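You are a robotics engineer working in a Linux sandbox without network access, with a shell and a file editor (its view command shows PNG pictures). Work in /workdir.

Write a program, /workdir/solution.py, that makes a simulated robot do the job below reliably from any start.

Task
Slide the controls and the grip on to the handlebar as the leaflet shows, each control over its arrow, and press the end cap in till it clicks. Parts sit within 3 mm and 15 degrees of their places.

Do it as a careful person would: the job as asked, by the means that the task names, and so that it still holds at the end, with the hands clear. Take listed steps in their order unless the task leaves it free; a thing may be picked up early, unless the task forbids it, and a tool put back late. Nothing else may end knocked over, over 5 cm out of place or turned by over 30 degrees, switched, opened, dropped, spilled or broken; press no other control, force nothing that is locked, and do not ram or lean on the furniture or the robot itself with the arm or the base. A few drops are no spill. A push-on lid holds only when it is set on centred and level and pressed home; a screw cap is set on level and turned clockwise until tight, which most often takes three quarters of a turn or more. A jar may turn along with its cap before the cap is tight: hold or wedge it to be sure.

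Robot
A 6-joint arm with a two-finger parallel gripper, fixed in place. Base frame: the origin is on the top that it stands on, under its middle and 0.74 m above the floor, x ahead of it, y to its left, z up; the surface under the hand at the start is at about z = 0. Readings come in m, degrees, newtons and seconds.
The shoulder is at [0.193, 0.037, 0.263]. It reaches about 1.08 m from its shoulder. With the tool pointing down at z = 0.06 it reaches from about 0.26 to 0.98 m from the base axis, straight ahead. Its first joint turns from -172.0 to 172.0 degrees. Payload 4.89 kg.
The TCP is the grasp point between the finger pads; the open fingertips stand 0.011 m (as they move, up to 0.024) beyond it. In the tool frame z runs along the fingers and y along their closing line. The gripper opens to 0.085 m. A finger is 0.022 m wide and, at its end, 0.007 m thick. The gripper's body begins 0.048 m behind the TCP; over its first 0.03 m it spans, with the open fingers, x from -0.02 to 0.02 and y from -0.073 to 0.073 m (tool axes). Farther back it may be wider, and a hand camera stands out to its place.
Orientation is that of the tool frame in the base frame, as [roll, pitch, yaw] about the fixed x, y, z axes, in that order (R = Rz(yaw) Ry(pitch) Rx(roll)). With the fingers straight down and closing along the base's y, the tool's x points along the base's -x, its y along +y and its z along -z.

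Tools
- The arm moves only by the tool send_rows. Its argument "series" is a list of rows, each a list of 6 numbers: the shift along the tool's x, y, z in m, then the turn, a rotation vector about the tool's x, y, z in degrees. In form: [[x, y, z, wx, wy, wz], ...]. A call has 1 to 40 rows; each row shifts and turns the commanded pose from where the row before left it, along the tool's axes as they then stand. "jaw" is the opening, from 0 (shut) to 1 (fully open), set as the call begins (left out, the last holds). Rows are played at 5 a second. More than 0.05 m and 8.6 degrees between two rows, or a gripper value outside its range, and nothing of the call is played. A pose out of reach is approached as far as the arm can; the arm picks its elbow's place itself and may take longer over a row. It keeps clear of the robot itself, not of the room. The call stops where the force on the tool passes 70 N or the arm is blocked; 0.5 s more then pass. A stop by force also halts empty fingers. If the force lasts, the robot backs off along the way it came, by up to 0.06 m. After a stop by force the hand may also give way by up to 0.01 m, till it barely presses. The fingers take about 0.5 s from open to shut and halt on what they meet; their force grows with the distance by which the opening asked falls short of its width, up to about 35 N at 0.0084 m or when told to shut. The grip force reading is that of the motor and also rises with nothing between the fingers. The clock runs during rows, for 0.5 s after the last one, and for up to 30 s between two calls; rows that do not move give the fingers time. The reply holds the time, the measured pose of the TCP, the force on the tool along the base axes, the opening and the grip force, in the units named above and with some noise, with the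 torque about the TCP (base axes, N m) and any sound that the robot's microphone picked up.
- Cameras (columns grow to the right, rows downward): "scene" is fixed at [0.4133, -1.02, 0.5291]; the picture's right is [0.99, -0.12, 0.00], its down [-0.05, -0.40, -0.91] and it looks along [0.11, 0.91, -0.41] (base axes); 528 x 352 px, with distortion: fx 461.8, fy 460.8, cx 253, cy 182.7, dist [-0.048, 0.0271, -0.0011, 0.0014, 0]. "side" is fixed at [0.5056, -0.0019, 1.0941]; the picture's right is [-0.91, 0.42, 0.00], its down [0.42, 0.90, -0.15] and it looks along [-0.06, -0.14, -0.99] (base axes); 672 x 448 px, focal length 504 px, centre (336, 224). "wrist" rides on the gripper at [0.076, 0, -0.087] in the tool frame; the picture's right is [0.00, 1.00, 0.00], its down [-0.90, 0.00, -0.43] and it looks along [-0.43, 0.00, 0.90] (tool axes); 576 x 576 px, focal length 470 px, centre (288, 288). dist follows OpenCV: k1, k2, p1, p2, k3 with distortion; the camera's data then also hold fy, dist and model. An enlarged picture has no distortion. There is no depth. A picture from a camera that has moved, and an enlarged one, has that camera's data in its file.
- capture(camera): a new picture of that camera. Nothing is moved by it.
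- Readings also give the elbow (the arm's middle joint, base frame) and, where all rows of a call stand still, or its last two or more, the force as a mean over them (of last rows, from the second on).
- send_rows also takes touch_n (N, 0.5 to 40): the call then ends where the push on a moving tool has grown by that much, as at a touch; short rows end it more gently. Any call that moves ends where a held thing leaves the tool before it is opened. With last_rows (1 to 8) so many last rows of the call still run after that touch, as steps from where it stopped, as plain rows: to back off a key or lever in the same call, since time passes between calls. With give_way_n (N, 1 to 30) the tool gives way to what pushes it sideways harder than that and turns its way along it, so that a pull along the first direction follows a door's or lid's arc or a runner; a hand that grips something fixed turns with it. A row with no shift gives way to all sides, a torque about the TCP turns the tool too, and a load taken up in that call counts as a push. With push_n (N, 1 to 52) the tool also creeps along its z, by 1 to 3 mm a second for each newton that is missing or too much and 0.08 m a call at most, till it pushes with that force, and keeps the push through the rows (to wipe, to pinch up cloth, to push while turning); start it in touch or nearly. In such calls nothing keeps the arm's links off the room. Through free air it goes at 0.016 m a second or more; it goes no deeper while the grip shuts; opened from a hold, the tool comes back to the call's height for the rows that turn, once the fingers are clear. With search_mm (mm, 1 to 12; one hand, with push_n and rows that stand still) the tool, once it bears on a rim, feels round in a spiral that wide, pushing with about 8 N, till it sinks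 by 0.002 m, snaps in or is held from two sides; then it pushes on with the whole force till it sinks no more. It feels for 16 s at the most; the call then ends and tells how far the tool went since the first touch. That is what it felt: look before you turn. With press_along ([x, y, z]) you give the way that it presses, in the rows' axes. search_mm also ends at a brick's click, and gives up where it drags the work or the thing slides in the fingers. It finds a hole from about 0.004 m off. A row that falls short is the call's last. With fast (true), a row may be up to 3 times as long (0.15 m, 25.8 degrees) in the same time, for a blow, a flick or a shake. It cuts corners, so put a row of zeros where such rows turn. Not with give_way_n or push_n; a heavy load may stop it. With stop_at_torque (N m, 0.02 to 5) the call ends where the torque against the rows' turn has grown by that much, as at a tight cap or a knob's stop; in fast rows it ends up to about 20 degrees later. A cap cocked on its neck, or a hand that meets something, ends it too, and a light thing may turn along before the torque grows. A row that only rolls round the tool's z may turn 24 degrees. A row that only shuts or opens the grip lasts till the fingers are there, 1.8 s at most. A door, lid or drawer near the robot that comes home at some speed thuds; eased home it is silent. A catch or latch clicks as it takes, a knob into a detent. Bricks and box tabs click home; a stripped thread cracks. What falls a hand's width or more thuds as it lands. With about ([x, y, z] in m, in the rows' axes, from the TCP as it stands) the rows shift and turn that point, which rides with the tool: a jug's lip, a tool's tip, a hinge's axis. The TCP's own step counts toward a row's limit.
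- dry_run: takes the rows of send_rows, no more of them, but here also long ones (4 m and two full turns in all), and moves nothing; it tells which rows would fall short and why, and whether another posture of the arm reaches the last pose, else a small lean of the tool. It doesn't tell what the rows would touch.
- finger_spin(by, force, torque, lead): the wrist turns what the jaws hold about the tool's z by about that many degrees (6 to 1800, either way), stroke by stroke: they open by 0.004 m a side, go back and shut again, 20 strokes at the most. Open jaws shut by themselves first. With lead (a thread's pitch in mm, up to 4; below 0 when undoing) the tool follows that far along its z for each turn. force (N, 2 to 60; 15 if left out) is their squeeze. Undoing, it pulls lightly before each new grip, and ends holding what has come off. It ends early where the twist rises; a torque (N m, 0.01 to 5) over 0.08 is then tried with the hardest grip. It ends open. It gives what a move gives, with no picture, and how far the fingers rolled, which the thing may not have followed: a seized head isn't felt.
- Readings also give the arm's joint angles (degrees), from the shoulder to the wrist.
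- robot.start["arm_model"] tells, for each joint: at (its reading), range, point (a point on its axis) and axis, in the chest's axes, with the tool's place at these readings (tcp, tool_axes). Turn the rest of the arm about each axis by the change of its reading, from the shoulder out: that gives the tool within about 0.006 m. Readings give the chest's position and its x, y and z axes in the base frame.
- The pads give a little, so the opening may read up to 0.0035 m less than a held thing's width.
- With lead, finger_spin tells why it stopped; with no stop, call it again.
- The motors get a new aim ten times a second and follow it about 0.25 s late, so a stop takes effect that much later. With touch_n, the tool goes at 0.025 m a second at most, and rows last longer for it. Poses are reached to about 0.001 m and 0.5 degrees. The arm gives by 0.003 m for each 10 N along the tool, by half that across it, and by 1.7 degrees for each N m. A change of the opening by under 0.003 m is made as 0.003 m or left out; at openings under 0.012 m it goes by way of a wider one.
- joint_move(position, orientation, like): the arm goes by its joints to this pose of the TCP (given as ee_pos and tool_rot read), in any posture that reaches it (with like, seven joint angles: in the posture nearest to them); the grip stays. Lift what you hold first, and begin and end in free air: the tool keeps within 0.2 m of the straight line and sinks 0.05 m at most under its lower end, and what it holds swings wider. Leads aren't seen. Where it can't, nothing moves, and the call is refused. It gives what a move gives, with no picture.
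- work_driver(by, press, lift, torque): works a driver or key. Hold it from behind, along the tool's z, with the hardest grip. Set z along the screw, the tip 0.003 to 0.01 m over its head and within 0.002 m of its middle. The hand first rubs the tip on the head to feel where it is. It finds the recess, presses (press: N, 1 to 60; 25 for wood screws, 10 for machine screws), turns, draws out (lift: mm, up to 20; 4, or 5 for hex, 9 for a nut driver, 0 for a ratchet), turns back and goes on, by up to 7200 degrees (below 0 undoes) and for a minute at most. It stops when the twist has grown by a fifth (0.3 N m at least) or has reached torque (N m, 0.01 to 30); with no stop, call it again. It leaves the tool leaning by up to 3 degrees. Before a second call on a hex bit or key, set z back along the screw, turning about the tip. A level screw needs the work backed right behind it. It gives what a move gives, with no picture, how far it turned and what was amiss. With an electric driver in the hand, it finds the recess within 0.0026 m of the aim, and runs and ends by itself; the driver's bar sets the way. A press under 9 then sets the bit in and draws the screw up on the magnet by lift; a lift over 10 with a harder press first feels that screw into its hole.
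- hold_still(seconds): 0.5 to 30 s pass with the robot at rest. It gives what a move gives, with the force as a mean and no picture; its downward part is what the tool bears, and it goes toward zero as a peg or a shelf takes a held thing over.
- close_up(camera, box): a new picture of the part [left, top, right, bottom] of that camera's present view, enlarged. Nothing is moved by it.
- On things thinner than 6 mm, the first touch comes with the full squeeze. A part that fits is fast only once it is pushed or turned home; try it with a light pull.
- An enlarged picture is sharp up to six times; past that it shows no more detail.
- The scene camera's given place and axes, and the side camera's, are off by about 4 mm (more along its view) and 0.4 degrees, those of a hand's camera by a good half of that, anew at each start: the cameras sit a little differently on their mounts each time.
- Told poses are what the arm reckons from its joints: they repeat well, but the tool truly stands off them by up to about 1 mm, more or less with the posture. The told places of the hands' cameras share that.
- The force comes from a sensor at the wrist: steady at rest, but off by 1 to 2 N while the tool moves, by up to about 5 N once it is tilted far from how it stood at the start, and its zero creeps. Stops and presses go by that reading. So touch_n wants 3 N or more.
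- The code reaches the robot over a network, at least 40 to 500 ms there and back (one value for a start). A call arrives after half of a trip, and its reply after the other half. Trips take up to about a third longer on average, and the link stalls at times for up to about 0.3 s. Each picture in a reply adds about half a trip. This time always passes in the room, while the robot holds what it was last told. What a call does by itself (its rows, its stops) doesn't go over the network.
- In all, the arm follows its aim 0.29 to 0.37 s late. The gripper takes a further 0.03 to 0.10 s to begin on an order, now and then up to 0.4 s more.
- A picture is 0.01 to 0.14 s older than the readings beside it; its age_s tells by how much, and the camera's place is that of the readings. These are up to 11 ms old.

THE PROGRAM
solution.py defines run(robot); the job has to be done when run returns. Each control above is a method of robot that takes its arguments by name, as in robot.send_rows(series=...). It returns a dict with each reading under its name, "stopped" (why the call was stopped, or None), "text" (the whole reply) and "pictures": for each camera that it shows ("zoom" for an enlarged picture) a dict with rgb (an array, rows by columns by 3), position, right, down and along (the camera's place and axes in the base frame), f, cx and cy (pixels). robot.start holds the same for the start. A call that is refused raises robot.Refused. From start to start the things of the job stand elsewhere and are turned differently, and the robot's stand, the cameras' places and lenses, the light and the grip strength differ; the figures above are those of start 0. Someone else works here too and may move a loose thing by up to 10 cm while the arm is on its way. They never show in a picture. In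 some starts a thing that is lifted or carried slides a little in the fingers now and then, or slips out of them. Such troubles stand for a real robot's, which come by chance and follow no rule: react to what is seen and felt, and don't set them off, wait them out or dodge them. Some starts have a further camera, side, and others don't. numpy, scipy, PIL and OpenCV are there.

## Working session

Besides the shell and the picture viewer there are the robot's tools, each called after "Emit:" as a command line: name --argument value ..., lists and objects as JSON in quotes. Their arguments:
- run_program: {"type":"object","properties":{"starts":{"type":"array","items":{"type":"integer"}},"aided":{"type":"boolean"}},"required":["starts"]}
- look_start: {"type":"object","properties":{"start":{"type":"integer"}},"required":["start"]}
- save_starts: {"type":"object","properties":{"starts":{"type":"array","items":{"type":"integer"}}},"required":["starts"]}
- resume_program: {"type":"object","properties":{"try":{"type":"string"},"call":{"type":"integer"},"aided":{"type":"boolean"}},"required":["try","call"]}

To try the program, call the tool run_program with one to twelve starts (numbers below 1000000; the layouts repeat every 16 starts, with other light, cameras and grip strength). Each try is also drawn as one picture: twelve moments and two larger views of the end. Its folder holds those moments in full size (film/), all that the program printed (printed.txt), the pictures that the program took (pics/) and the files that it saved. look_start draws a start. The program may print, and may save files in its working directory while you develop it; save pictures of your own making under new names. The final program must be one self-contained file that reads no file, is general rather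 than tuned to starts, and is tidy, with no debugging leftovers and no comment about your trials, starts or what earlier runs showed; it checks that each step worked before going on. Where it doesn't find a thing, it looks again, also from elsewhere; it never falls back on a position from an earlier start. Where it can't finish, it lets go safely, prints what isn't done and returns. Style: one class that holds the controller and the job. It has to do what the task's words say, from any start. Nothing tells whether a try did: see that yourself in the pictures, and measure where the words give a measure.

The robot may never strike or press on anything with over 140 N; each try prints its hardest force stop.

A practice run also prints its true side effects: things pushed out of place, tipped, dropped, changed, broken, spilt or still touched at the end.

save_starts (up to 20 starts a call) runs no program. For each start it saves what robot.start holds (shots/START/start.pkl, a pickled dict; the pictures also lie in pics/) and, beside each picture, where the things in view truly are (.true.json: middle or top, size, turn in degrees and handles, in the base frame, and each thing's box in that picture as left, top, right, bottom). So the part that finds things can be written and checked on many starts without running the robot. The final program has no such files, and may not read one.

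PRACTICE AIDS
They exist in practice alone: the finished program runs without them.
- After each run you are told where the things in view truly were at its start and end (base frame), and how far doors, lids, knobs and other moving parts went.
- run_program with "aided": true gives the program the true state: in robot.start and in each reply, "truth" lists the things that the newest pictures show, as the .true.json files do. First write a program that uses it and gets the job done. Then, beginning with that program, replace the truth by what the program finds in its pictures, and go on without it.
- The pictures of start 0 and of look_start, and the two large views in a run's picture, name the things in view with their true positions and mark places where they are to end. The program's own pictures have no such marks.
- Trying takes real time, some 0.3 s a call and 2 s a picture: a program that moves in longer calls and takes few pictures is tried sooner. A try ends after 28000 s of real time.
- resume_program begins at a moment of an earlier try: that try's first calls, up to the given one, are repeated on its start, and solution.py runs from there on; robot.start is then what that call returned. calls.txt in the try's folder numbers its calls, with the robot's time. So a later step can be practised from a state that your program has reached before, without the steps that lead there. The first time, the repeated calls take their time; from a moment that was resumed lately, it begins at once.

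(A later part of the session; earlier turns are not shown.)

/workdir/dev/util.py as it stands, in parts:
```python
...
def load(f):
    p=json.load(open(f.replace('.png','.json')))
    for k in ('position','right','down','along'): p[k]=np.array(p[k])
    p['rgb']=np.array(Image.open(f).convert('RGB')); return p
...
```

```bash
cd /workdir; ls; ls dev runs pics; cat dev/base.py dev/kin.py dev/util.py dev/mont.py
```

```text
dev
pics
runs
shots
solution.py
start0
dev:
base.py
e1.py
e2.py
e3.py
e4.py
kin.py
lay.py
mont.py
t1.py
t2.py
t3.py
t4.py
util.py

pics:
a.png
b.png
leaf.png
m_scene_0.png
m_scene_1.png
m_side_0.png
m_side_1.png
m_wrist_0.png
m_wrist_1.png

runs:
002_start2
003_start6
004_start0
005_start7
006_start3
007_start2
import numpy as np, cv2, pickle
from scipy.spatial.transform import Rotation as Rot
def rpy(a): return Rot.from_euler('xyz',a,degrees=True).as_matrix()
def rv(v): return Rot.from_rotvec(v,degrees=True).as_matrix()
def toolR(az,tilt=0.0):
    """tool x (camera side) towards azimuth az; tilt>0 leans the hand's body towards the camera side."""
    a=np.radians(az); x=np.array([np.cos(a),np.sin(a),0]); z=np.array([0,0,-1.]); y=np.cross(z,x)
    return np.c_[x,y,z]@rv([0,-tilt,0])
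class B:
    def __init__(s,robot):
        s.r=robot; s.upd(robot.start); s.p=s.mp.copy(); s.R=s.mR.copy(); s.n=0
    def upd(s,o):
        s.o=o; s.mp=np.array(o['ee_pos']); s.mR=rpy(o['tool_rot'])
        if 'truth' in o: s.truth={t['name']:t for t in o['truth']}
    def go(s,p,R=None,step=0.04,turn=8.0,tail=0,**kw):
        p=np.array(p,float); R=s.R if R is None else R
        s.p=s.mp.copy(); s.R=s.mR.copy()
        w=Rot.from_matrix(s.R.T@R).as_rotvec(degrees=True)
        n=max(1,int(np.ceil(max(np.linalg.norm(p-s.p)/step,np.linalg.norm(w)/turn))))
        d=(p-s.p)/n; rows=[]; Rk=s.R.copy()
        for k in range(n):
            rows.append(list(Rk.T@d)+list(w/n)); Rk=Rk@rv(w/n)
        rows+=[[0]*6]*tail
        rows=[[float(x) for x in r] for r in rows]
        for i in range(0,len(rows),40):
            o=s.r.send_rows(series=rows[i:i+40],**kw); s.upd(o)
            if o['stopped']:
                print('STOP',o['stopped']); s.p=s.mp.copy(); s.R=s.mR.copy(); return o
        s.p=p; s.R=R
        return o
    def rep(s,tag=''):
        o=s.o
        print(tag,'t',o['time'],'p',o['ee_pos'],'err',np.round((s.mp-s.p)*1000,1),np.round(Rot.from_matrix(s.mR@s.R.T).as_rotvec(degrees=True),1),'F',o['contact_force'],'M',o['moment'],'op',o['opening'],o['gripper_force'],'q',o['joint angles'], o.get('sound',''))
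    def jaw(s,w,n=4):
        o=s.r.send_rows(series=[[0]*6]*n,jaw=float(np.clip(w/0.085,0,1))); s.upd(o); return o
    def cap(s,cam='wrist'):
        return s.r.capture(camera=cam)['pictures'][cam]
    def zoom(s,P,size,cam='wrist',pic=None):
        pic=pic or s.r.start['pictures'][cam]
        if cam=='wrist':
            st=s.r.start; R0=rpy(st['tool_rot']); p0=np.array(st['ee_pos']); T=s.mR@R0.T
            pic=dict(pic,position=s.mp+T@(pic['position']-p0),right=T@pic['right'],down=T@pic['down'],along=T@pic['along'])
        d=np.array(P)-pic['position']; z=d@pic['along']; u=pic['cx']+pic['f']*(d@pic['right'])/z; v=pic['cy']+pic['f']*(d@pic['down'])/z
        h=pic['f']*size/2/z; H,W=pic['rgb'].shape[:2]
        box=[int(max(0,u-h)),int(max(0,v-h)),int(min(W,u+h)),int(min(H,v+h))]
        return s.r.close_up(camera=cam,box=box)['pictures']['zoom']
    def look(s,P,dist,az,tilt=-25.5,off=0.0):
        R=toolR(az,tilt); al=R@np.array([-0.431,0,0.902]); dn=R@np.array([-0.902,0,-0.431])
        c=np.array(P)-al*dist+dn*off
        return s.go(c-R@np.array([0.076,0,-0.087]),R,tail=1)
EZ=np.array([0,0,1.]); AX=np.array([0.06,0,0.263])
LIM=np.array([[-170,170],[-95,112],[2,164],[-66,273],[-170,170],[-175,175.]])
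def fk(q):
    q1,q2,q4,q5,q6,q7=np.radians(q)
    er=np.array([np.cos(q1),np.sin(q1),0]); el=np.cross(EZ,er); ph=q2+q4-q5
    E=AX+0.425*(np.sin(q2)*er+np.cos(q2)*EZ); W=E+0.392*(np.sin(q2+q4)*er+np.cos(q2+q4)*EZ)+0.134*el
    a=np.cos(ph)*er-np.sin(ph)*EZ; n=np.sin(ph)*er+np.cos(ph)*EZ
    z=-n*np.sin(q6)+el*np.cos(q6); x=-a*np.cos(q7)-np.cross(z,a)*np.sin(q7)
    return W+0.1*a+0.242*z,np.c_[x,np.cross(z,x),z]
def ik(p,R):
    z=R[:,2]; x=R[:,0]; d=p-0.242*z-AX; rho=np.hypot(d[0],d[1])
    if rho<0.15: return None
    q1=np.arctan2(d[1],d[0])-np.arcsin(0.134/rho); er=np.array([np.cos(q1),np.sin(q1),0]); el=np.cross(EZ,er)
    q6=np.arccos(z@el); n=-(z-el*np.cos(q6)); ph=np.arctan2(n@er,n[2]); a=np.cos(ph)*er-np.sin(ph)*EZ
    q7=np.arctan2(-x@np.cross(z,a),-x@a); d=d-0.1*a; r,h=d@er,d[2]
    c=(r*r+h*h-0.425**2-0.392**2)/(2*0.425*0.392)
    if abs(c)>=1: return None
    q4=np.arccos(c); q2=np.arctan2(r,h)-np.arctan2(0.392*np.sin(q4),0.425+0.392*c)
    q=np.degrees([q1,q2,q4,q2+q4-ph,q6,q7])
    return q if np.all(q>LIM[:,0]+1) and np.all(q<LIM[:,1]-1) else None
def jgo(s,p,R,**kw):
    p=np.array(p,float); q1=ik(p,R); q0=ik(s.mp,s.mR)
    assert q1 is not None,('unreachable',p)
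    n=1
    while True:
        P=[fk(q0+(q1-q0)*k/n) for k in range(n+1)]
        rows=[list(A[1].T@(Bb[0]-A[0]))+list(Rot.from_matrix(A[1].T@Bb[1]).as_rotvec(degrees=True)) for A,Bb in zip(P,P[1:])]
        r=np.array(rows)
        if np.linalg.norm(r[:,:3],axis=1).max()<0.045 and np.linalg.norm(r[:,3:],axis=1).max()<8.3: break
        n+=1
    rows=r.tolist()+[[0]*6]
    for i in range(0,len(rows),40):
        o=s.r.send_rows(series=rows[i:i+40],**kw); s.upd(o)
        if o['stopped']: print('STOP',o['stopped']); break
    s.p=p; s.R=R
B.jgo=jgo
import json, numpy as np, cv2
from PIL import Image
def load(f):
    p=json.load(open(f.replace('.png','.json')))
    for k in ('position','right','down','along'): p[k]=np.array(p[k])
    p['rgb']=np.array(Image.open(f).convert('RGB')); return p
def proj(p,P):
    d=np.asarray(P)-p['position']; z=d@p['along']
    return np.stack([p['cx']+p['f']*(d@p['right'])/z,p['cy']+p['f']*(d@p['down'])/z],-1)
def rect(p,o,ex,ey,half,res=0.000125,gamma=0.6):
    n=int(2*half/res); g=(np.arange(n)-n/2)*res
    P=np.array(o)+g[None,:,None]*np.array(ex)-g[:,None,None]*np.array(ey)
    uv=proj(p,P).astype(np.float32)-0.5
    im=cv2.remap(p['rgb'],uv[...,0],uv[...,1],cv2.INTER_LINEAR)
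    im=(255*(im/255.)**gamma).astype(np.uint8).copy()
    for k in range(-20,21):
        c=int(n/2+k*0.01/res)
        if 0<=c<n:
            col=(255,255,0) if k else (255,0,0)
            im[c,::3]=col; im[::3,c]=col
    return im
import sys
from PIL import Image, ImageDraw
out=sys.argv[1]; cols=int(sys.argv[2]); sz=int(sys.argv[3]); fs=sys.argv[4:]
rows=(len(fs)+cols-1)//cols
ims=[Image.open(f).convert('RGB') for f in fs]
h=max(int(im.height*sz/max(im.width,im.height)) for im in ims)
W=Image.new('RGB',(cols*sz,rows*h))
for j,(f,im) in enumerate(zip(fs,ims)):
    k=sz/max(im.width,im.height); im=im.resize((int(im.width*k),int(im.height*k)),Image.LANCZOS)
    ImageDraw.Draw(im).text((3,3),f.split('/')[-1],fill=(255,255,0)); W.paste(im,((j%cols)*sz,(j//cols)*h))
W.save(out)
```

View /workdir/start0/pics/000_scene.png

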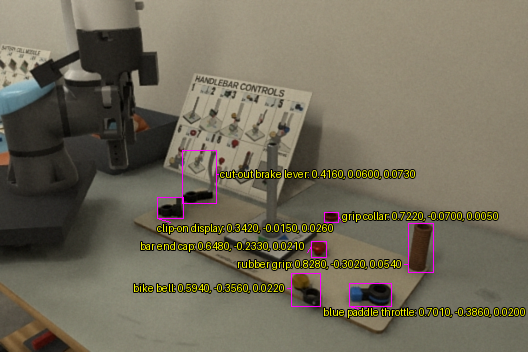

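View /workdir/start0/pics/000_side.png

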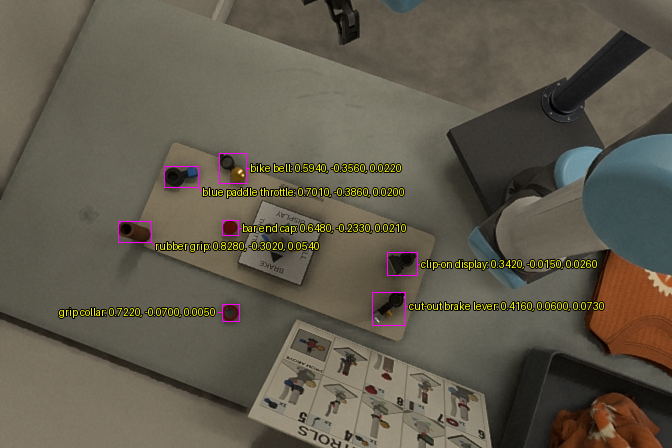

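View /workdir/start0/pics/000_wrist.png

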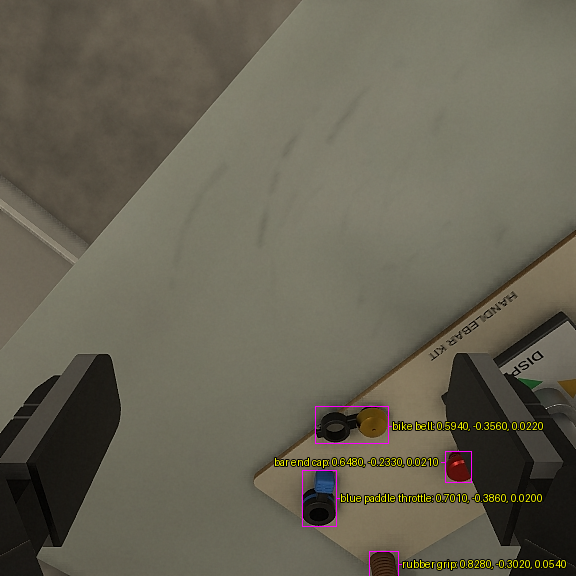

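```bash
cd /workdir; ls runs/003_start6/pics; python3 dev/mont.py pics/a.png 6 300 runs/003_start6/pics/*_zoom.png; cat shots/0/pics/*side*.true.json | head -c 3000; cat dev/lay.py
```

```text
000_scene.json
000_scene.png
000_side.json
000_side.png
000_wrist.json
000_wrist.png
003_zoom.json
003_zoom.png
005_zoom.json
005_zoom.png
008_zoom.json
008_zoom.png
011_zoom.json
011_zoom.png
014_zoom.json
014_zoom.png
016_zoom.json
016_zoom.png
020_zoom.json
020_zoom.png
022_zoom.json
022_zoom.png
025_zoom.json
025_zoom.png
028_zoom.json
028_zoom.png
031_zoom.json
031_zoom.png
033_zoom.json
033_zoom.png
037_zoom.json
037_zoom.png
039_zoom.json
039_zoom.png
042_zoom.json
042_zoom.png
045_zoom.json
045_zoom.png
048_zoom.json
048_zoom.png
050_zoom.json
050_zoom.png
054_zoom.json
054_zoom.png
056_zoom.json
056_zoom.png
059_zoom.json
059_zoom.png
062_zoom.json
062_zoom.png
063_zoom.json
063_zoom.png
066_zoom.json
066_zoom.png
067_zoom.json
067_zoom.png
068_wrist.json
068_wrist.png
{"time_s": 0.0, "things": [{"name": "clip-on display", "centre": [0.342, -0.015, 0.026], "size": [0.042, 0.057, 0.034], "yaw": 90.0, "tilt": 0, "foot_top_z": [0.009, 0.043], "box": [387, 252, 417, 275]}, {"name": "bike bell", "centre": [0.594, -0.356, 0.022], "size": [0.034, 0.078, 0.026], "yaw": -163.0, "tilt": 0, "foot_top_z": [0.009, 0.035], "box": [219, 153, 246, 183]}, {"name": "cut-out brake lever", "centre": [0.416, 0.06, 0.073], "size": [0.036, 0.091, 0.129], "yaw": 102.0, "tilt": 0, "foot_top_z": [0.009, 0.138], "box": [372, 292, 405, 325]}, {"name": "blue paddle throttle", "centre": [0.701, -0.386, 0.02], "size": [0.039, 0.07, 0.022], "yaw": -98.0, "tilt": 0, "foot_top_z": [0.009, 0.031], "box": [164, 166, 198, 187]}, {"name": "grip collar", "centre": [0.722, -0.07, 0.005], "size": [0.035, 0.035,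 0.01], "yaw": -52.0, "tilt": 0, "foot_top_z": [0.0, 0.01], "box": [222, 304, 239, 321]}, {"name": "rubber grip", "centre": [0.828, -0.302, 0.054], "size": [0.032, 0.032, 0.09], "yaw": -123.0, "tilt": 0, "foot_top_z": [0.009, 0.099], "box": [118, 221, 151, 242]}, {"name": "bar end cap", "centre": [0.648, -0.233, 0.021], "size": [0.032, 0.032, 0.024], "yaw": 125.0, "tilt": 0, "foot_top_z": [0.009, 0.033], "box": [222, 220, 238, 235]}]}import json,numpy as np,cv2
from PIL import Image
man={0:([0.562,-0.159],-45),8:([0.562,-0.159],-45),13:([0.44,-0.335],180),15:([0.527,-0.053],-45)}
ims=[]
for i in range(16):
    d={}
    for c in ['scene','side','wrist']:
        for o in json.load(open(f'shots/{i}/pics/000_{c}.true.json'))['things']: d[o['name']]=o
    if 'handlebar stand' in d: c=np.array(d['handlebar stand']['centre'][:2]); yaw=d['handlebar stand']['yaw']
    else: c,yaw=man[i]; c=np.array(c)
    a=np.radians(yaw); R=np.array([[np.cos(a),-np.sin(a)],[np.sin(a),np.cos(a)]])
    im=np.full((450,500,3),255,np.uint8)
    px=lambda q:(int(250+q[0]*450),int(170-q[1]*450))
    s=f'{i} axis1 {np.round(R.T@(np.array([0.06,0])-c),2)}'
    cv2.circle(im,px(R.T@(np.array([0.06,0])-c)),34,(0,0,0),2)
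    for k,o in d.items():
        if 'size' not in o: continue
        q=R.T@(np.array(o['centre'][:2])-c); s+=f' | {k[-6:]} {q[0]:.2f},{q[1]:.2f}'
        b=np.radians(o['yaw']-yaw); Rb=np.array([[np.cos(b),-np.sin(b)],[np.sin(b),np.cos(b)]])
        pts=[px(q+Rb@(np.array(o['size'][:2])*e/2)) for e in ([1,1],[1,-1],[-1,-1],[-1,1])]
        cv2.polylines(im,[np.array(pts)],True,(200,0,0) if o['tilt'] else (0,0,0)); cv2.putText(im,k.split()[-1][:3],px(q),0,0.4,(0,0,200))
    cv2.putText(im,str(i),(5,20),0,0.7,(0,0,0)); ims.append(im); print(s)
Image.fromarray(np.vstack([np.hstack(ims[j*4:j*4+4]) for j in range(4)])).save('pics/a.png')
```

View /workdir/pics/leaf.png

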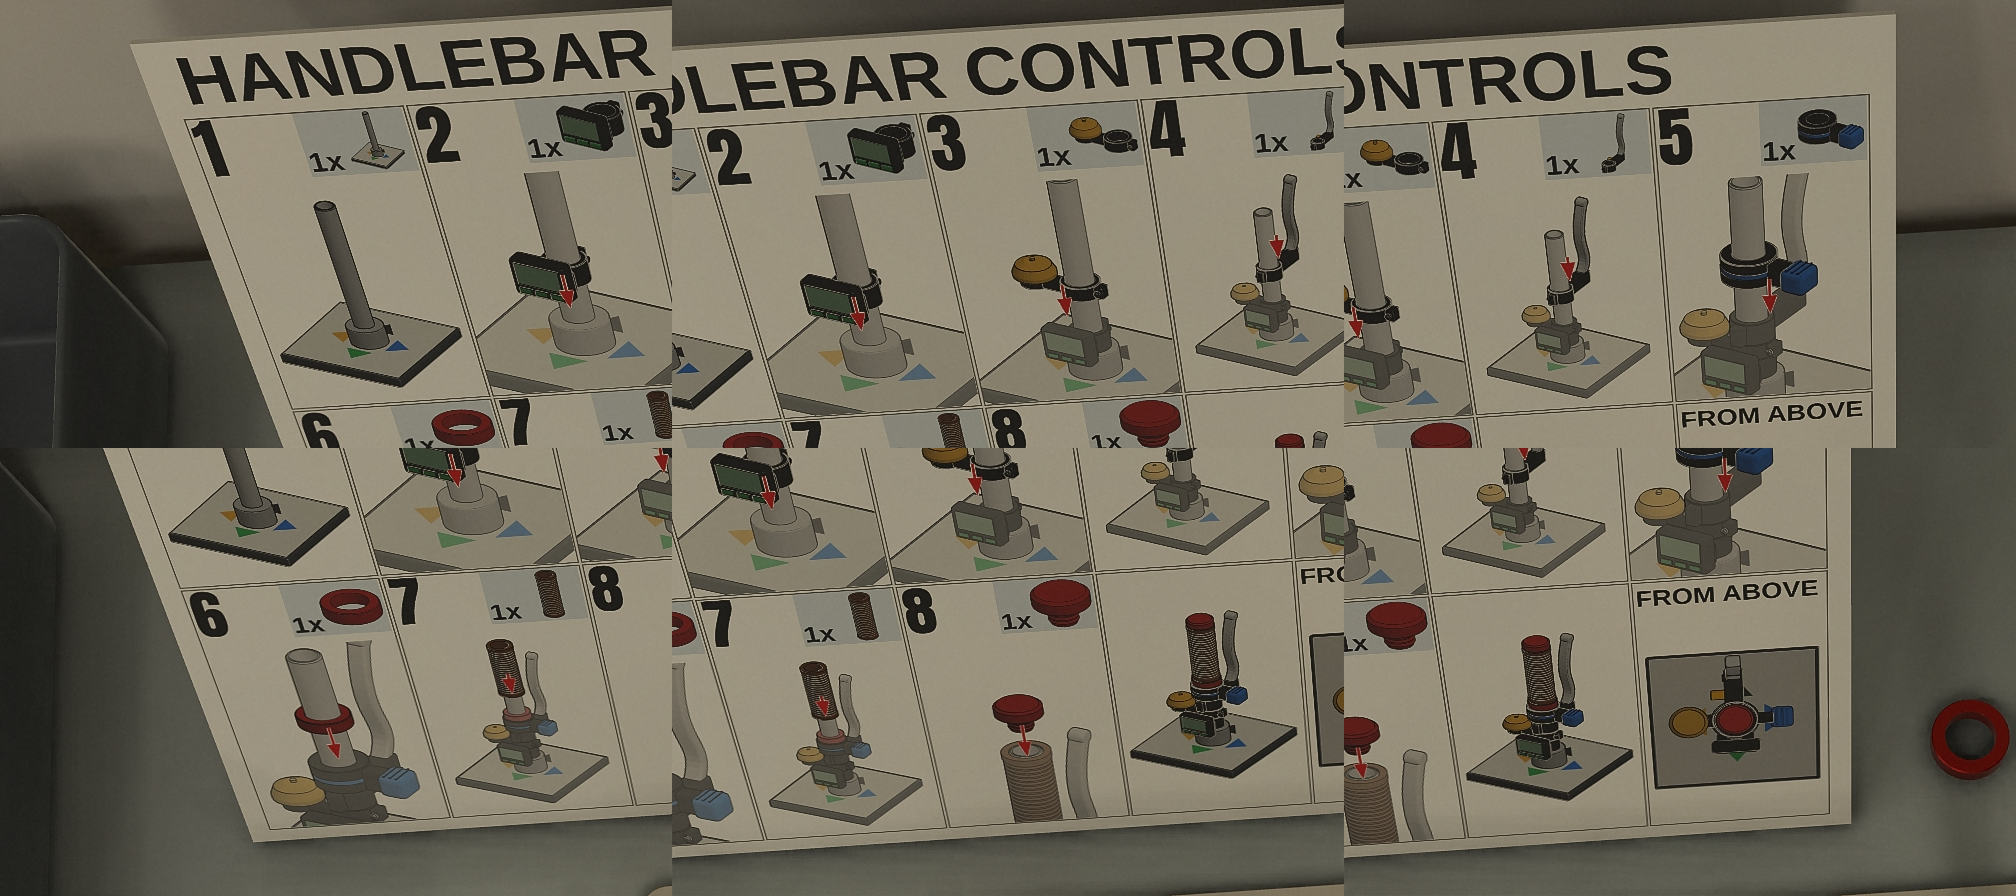

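View /workdir/pics/a.png

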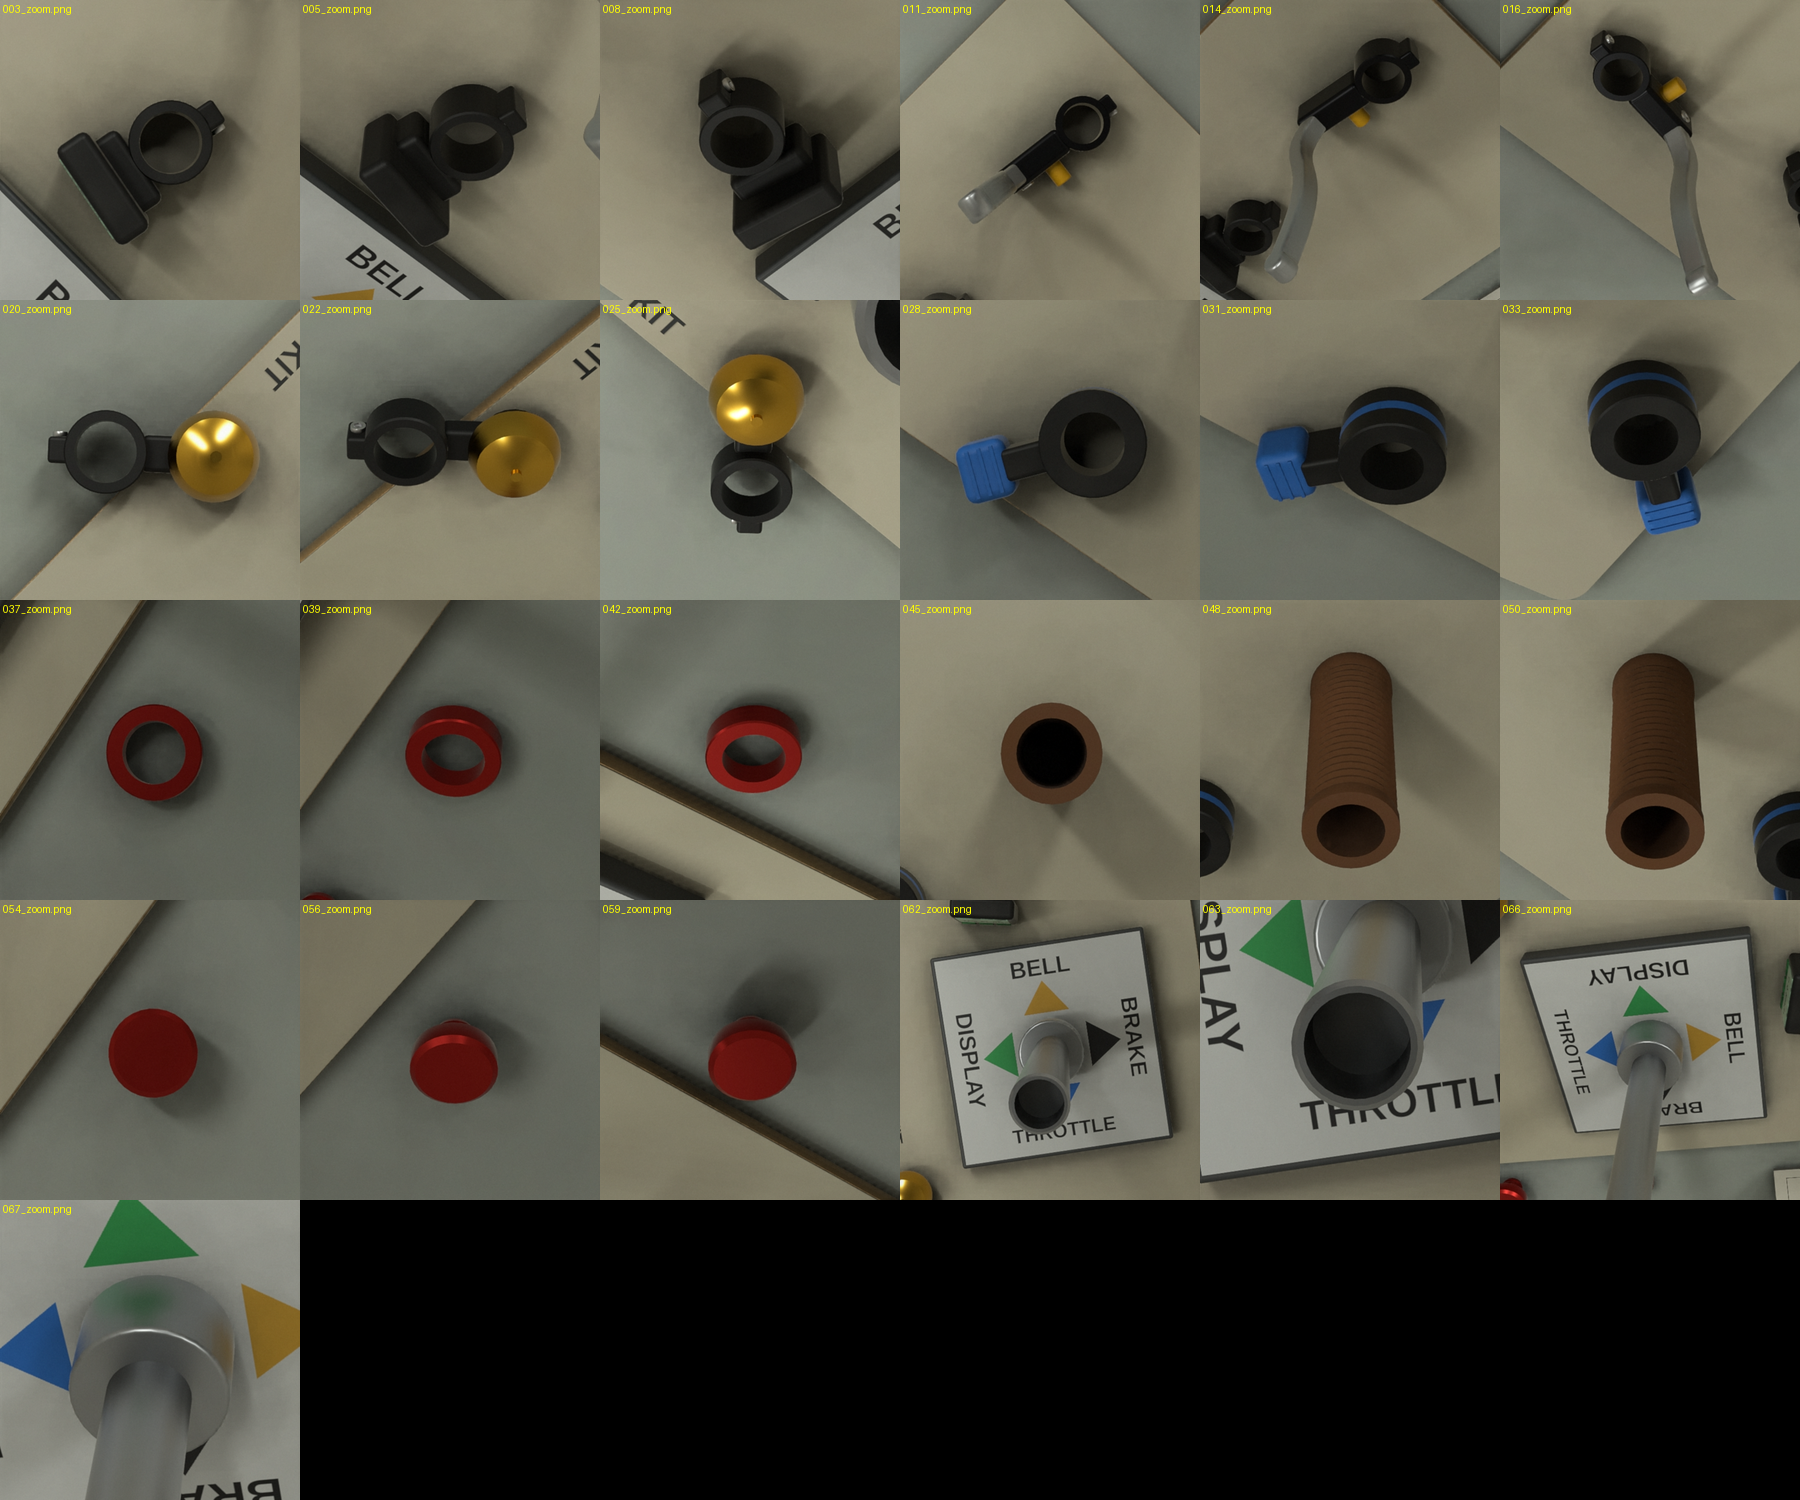

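```bash
cd /workdir; cat > dev/t5.py <<'E'
import sys; sys.path.insert(0,'dev')
from util import *
import glob
pts={'003':{'blk':(150,110),'blk2':(100,190),'bg':(50,50),'shadow':(175,205),'label':(20,250)},'005':{'blk':(170,95),'blk2':(150,165),'border':(40,178)},
'011':{'btn':(158,175),'blade':(95,190),'arm':(130,160)},'020':{'dome':(190,170),'dome2':(235,185),'hi':(195,130),'table':(30,30),'edge':(262,55),'inring':(105,150),'sh':(75,200)},'022':{'dome':(215,160),'side':(215,118)},
'028':{'blue':(85,170)},'031':{'stripe':(195,105),'blue':(85,135)},'037':{'red':(115,150),'sh':(205,170),'in':(160,155),'edge':(60,135)},'039':{'red':(160,115),'in':(155,178)},'048':{'br':(150,120),'top':(110,230)},'050':{'br':(185,120),'in':(155,230)},'054':{'red':(150,150)},'062':{'yel':(145,100),'grn':(103,157),'blk':(198,143),'lab':(70,100),'bore':(140,203)},'066':{'blue':(105,150)}}
for k,d in pts.items():
    im=load(f'runs/003_start6/pics/{k}_zoom.png')['rgb']; s=576/300
    print(k,'med',np.median(im.reshape(-1,3),0),{n:im[int(y*s)-2:int(y*s)+3,int(x*s)-2:int(x*s)+3].reshape(-1,3).mean(0).round().astype(int).tolist() for n,(x,y) in d.items()})
print(open('runs/003_start6/pics/003_zoom.json').read())
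E
python3 dev/t5.py; python3 dev/mont.py pics/a.png 6 300 $(for i in $(seq 0 35); do echo shots/$i/pics/000_wrist.png; done); python3 -c "import cv2,scipy,numpy;print(cv2.__version__,scipy.__version__,numpy.__version__)"; head -c 1500 runs/003_start6/printed.txt
```

```text
003 med [128. 123. 102.] {'blk': [38, 38, 35], 'blk2': [38, 38, 35], 'bg': [157, 152, 129], 'shadow': [57, 54, 43], 'label': [163, 164, 155]}
005 med [125. 119.  99.] {'blk': [23, 23, 19], 'blk2': [17, 16, 12], 'border': [28, 27, 23]}
011 med [126. 121. 102.] {'btn': [149, 110, 21], 'blade': [78, 79, 71], 'arm': [12, 13, 12]}
020 med [130. 131. 115.] {'dome': [122, 91, 24], 'dome2': [116, 86, 22], 'hi': [215, 172, 56], 'table': [135, 139, 128], 'edge': [154, 148, 127], 'inring': [34, 34, 30], 'sh': [82, 85, 76]}
022 med [121. 122. 107.] {'dome': [90, 67, 15], 'side': [92, 72, 19]}
028 med [106. 105.  91.] {'blue': [34, 70, 117]}
031 med [104. 106.  93.] {'stripe': [27, 56, 93], 'blue': [28, 56, 91]}
037 med [94. 97. 87.] {'red': [83, 14, 10], 'sh': [48, 49, 43], 'in': [58, 60, 53], 'edge': [40, 38, 32]}
039 med [93. 95. 84.] {'red': [63, 14, 9], 'in': [60, 11, 8]}
048 med [118. 113.  94.] {'br': [77, 51, 31], 'top': [77, 51, 31]}
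050 med [127. 124. 104.] {'br': [47, 30, 16], 'in': [6, 2, 1]}
054 med [105. 108.  97.] {'red': [78, 13, 9]}
062 med [123. 118. 100.] {'yel': [130, 100, 40], 'grn': [47, 109, 60], 'blk': [20, 20, 18], 'lab': [159, 160, 152], 'bore': [27, 27, 25]}
066 med [122. 118. 101.] {'blue': [34, 72, 120]}
{"position": [0.493, -0.0574, 0.4057], "right": [0.0003, 1.0, -0.0], "down": [1.0, -0.0003, -0.0014], "along": [-0.0014, -0.0, -1.0], "f": 1991.3, "cx": 292.2, "cy": 283.8, "age_s": 0.054}
4.12.0 1.16.1 2.3.5
{'clip-on display': {'name': 'clip-on display', 'centre': [0.494, -0.058, 0.026], 'size': [0.042, 0.057, 0.034], 'yaw': 34.0, 'tilt': 0, 'foot_top_z': [0.009, 0.043]}, 'bike bell': {'name': 'bike bell', 'centre': [0.576, -0.288, 0.022], 'size': [0.034, 0.078, 0.026], 'yaw': 177.0, 'tilt': 0, 'foot_top_z': [0.009, 0.035]}, 'cut-out brake lever': {'name': 'cut-out brake lever', 'centre': [0.393, 0.013, 0.073], 'size': [0.036, 0.091, 0.129], 'yaw': 38.0, 'tilt': 0, 'foot_top_z': [0.009, 0.138]}, 'blue paddle throttle': {'name': 'blue paddle throttle', 'centre': [0.772, -0.349, 0.02], 'size': [0.039, 0.07, 0.022], 'yaw': 4.0, 'tilt': 0, 'foot_top_z': [0.009, 0.031]}, 'grip collar': {'name': 'grip collar', 'centre': [0.73, -0.053, 0.005], 'size': [0.035, 0.035, 0.01], 'yaw': 88.0, 'tilt': 0, 'foot_top_z': [0.0, 0.01]}, 'rubber grip': {'name': 'rubber grip', 'centre': [0.708, -0.262, 0.054], 'size': [0.032, 0.032, 0.09], 'yaw': 168.0, 'tilt': 0, 'foot_top_z': [0.009, 0.099]}, 'bar end cap': {'name': 'bar end cap', 'centre': [0.804, -0.129, 0.012], 'size': [0.032, 0.032, 0.024], 'yaw': -60.0, 'tilt': 0, 'foot_top_z': [0.0, 0.024]}, 'handlebar stand': {'name': 'handlebar stand', 'centre': [0.598, -0.124, 0.118], 'size': [0.146, 0.146, 0.217], 'yaw': -45.0, 'tilt': 0, 'foot_top_z': [0.009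, 0.226]}, 'handlebar kit board': {'name': 'handlebar kit board', 'centre': [0.59, -0.131, 0.005], 'size': [0.62, 0.24, 0.009], 'yaw': -45.0, 'tilt': 0, 'foot_top_z': [0.0, 0.009]}, 'handlebar leaflet
```

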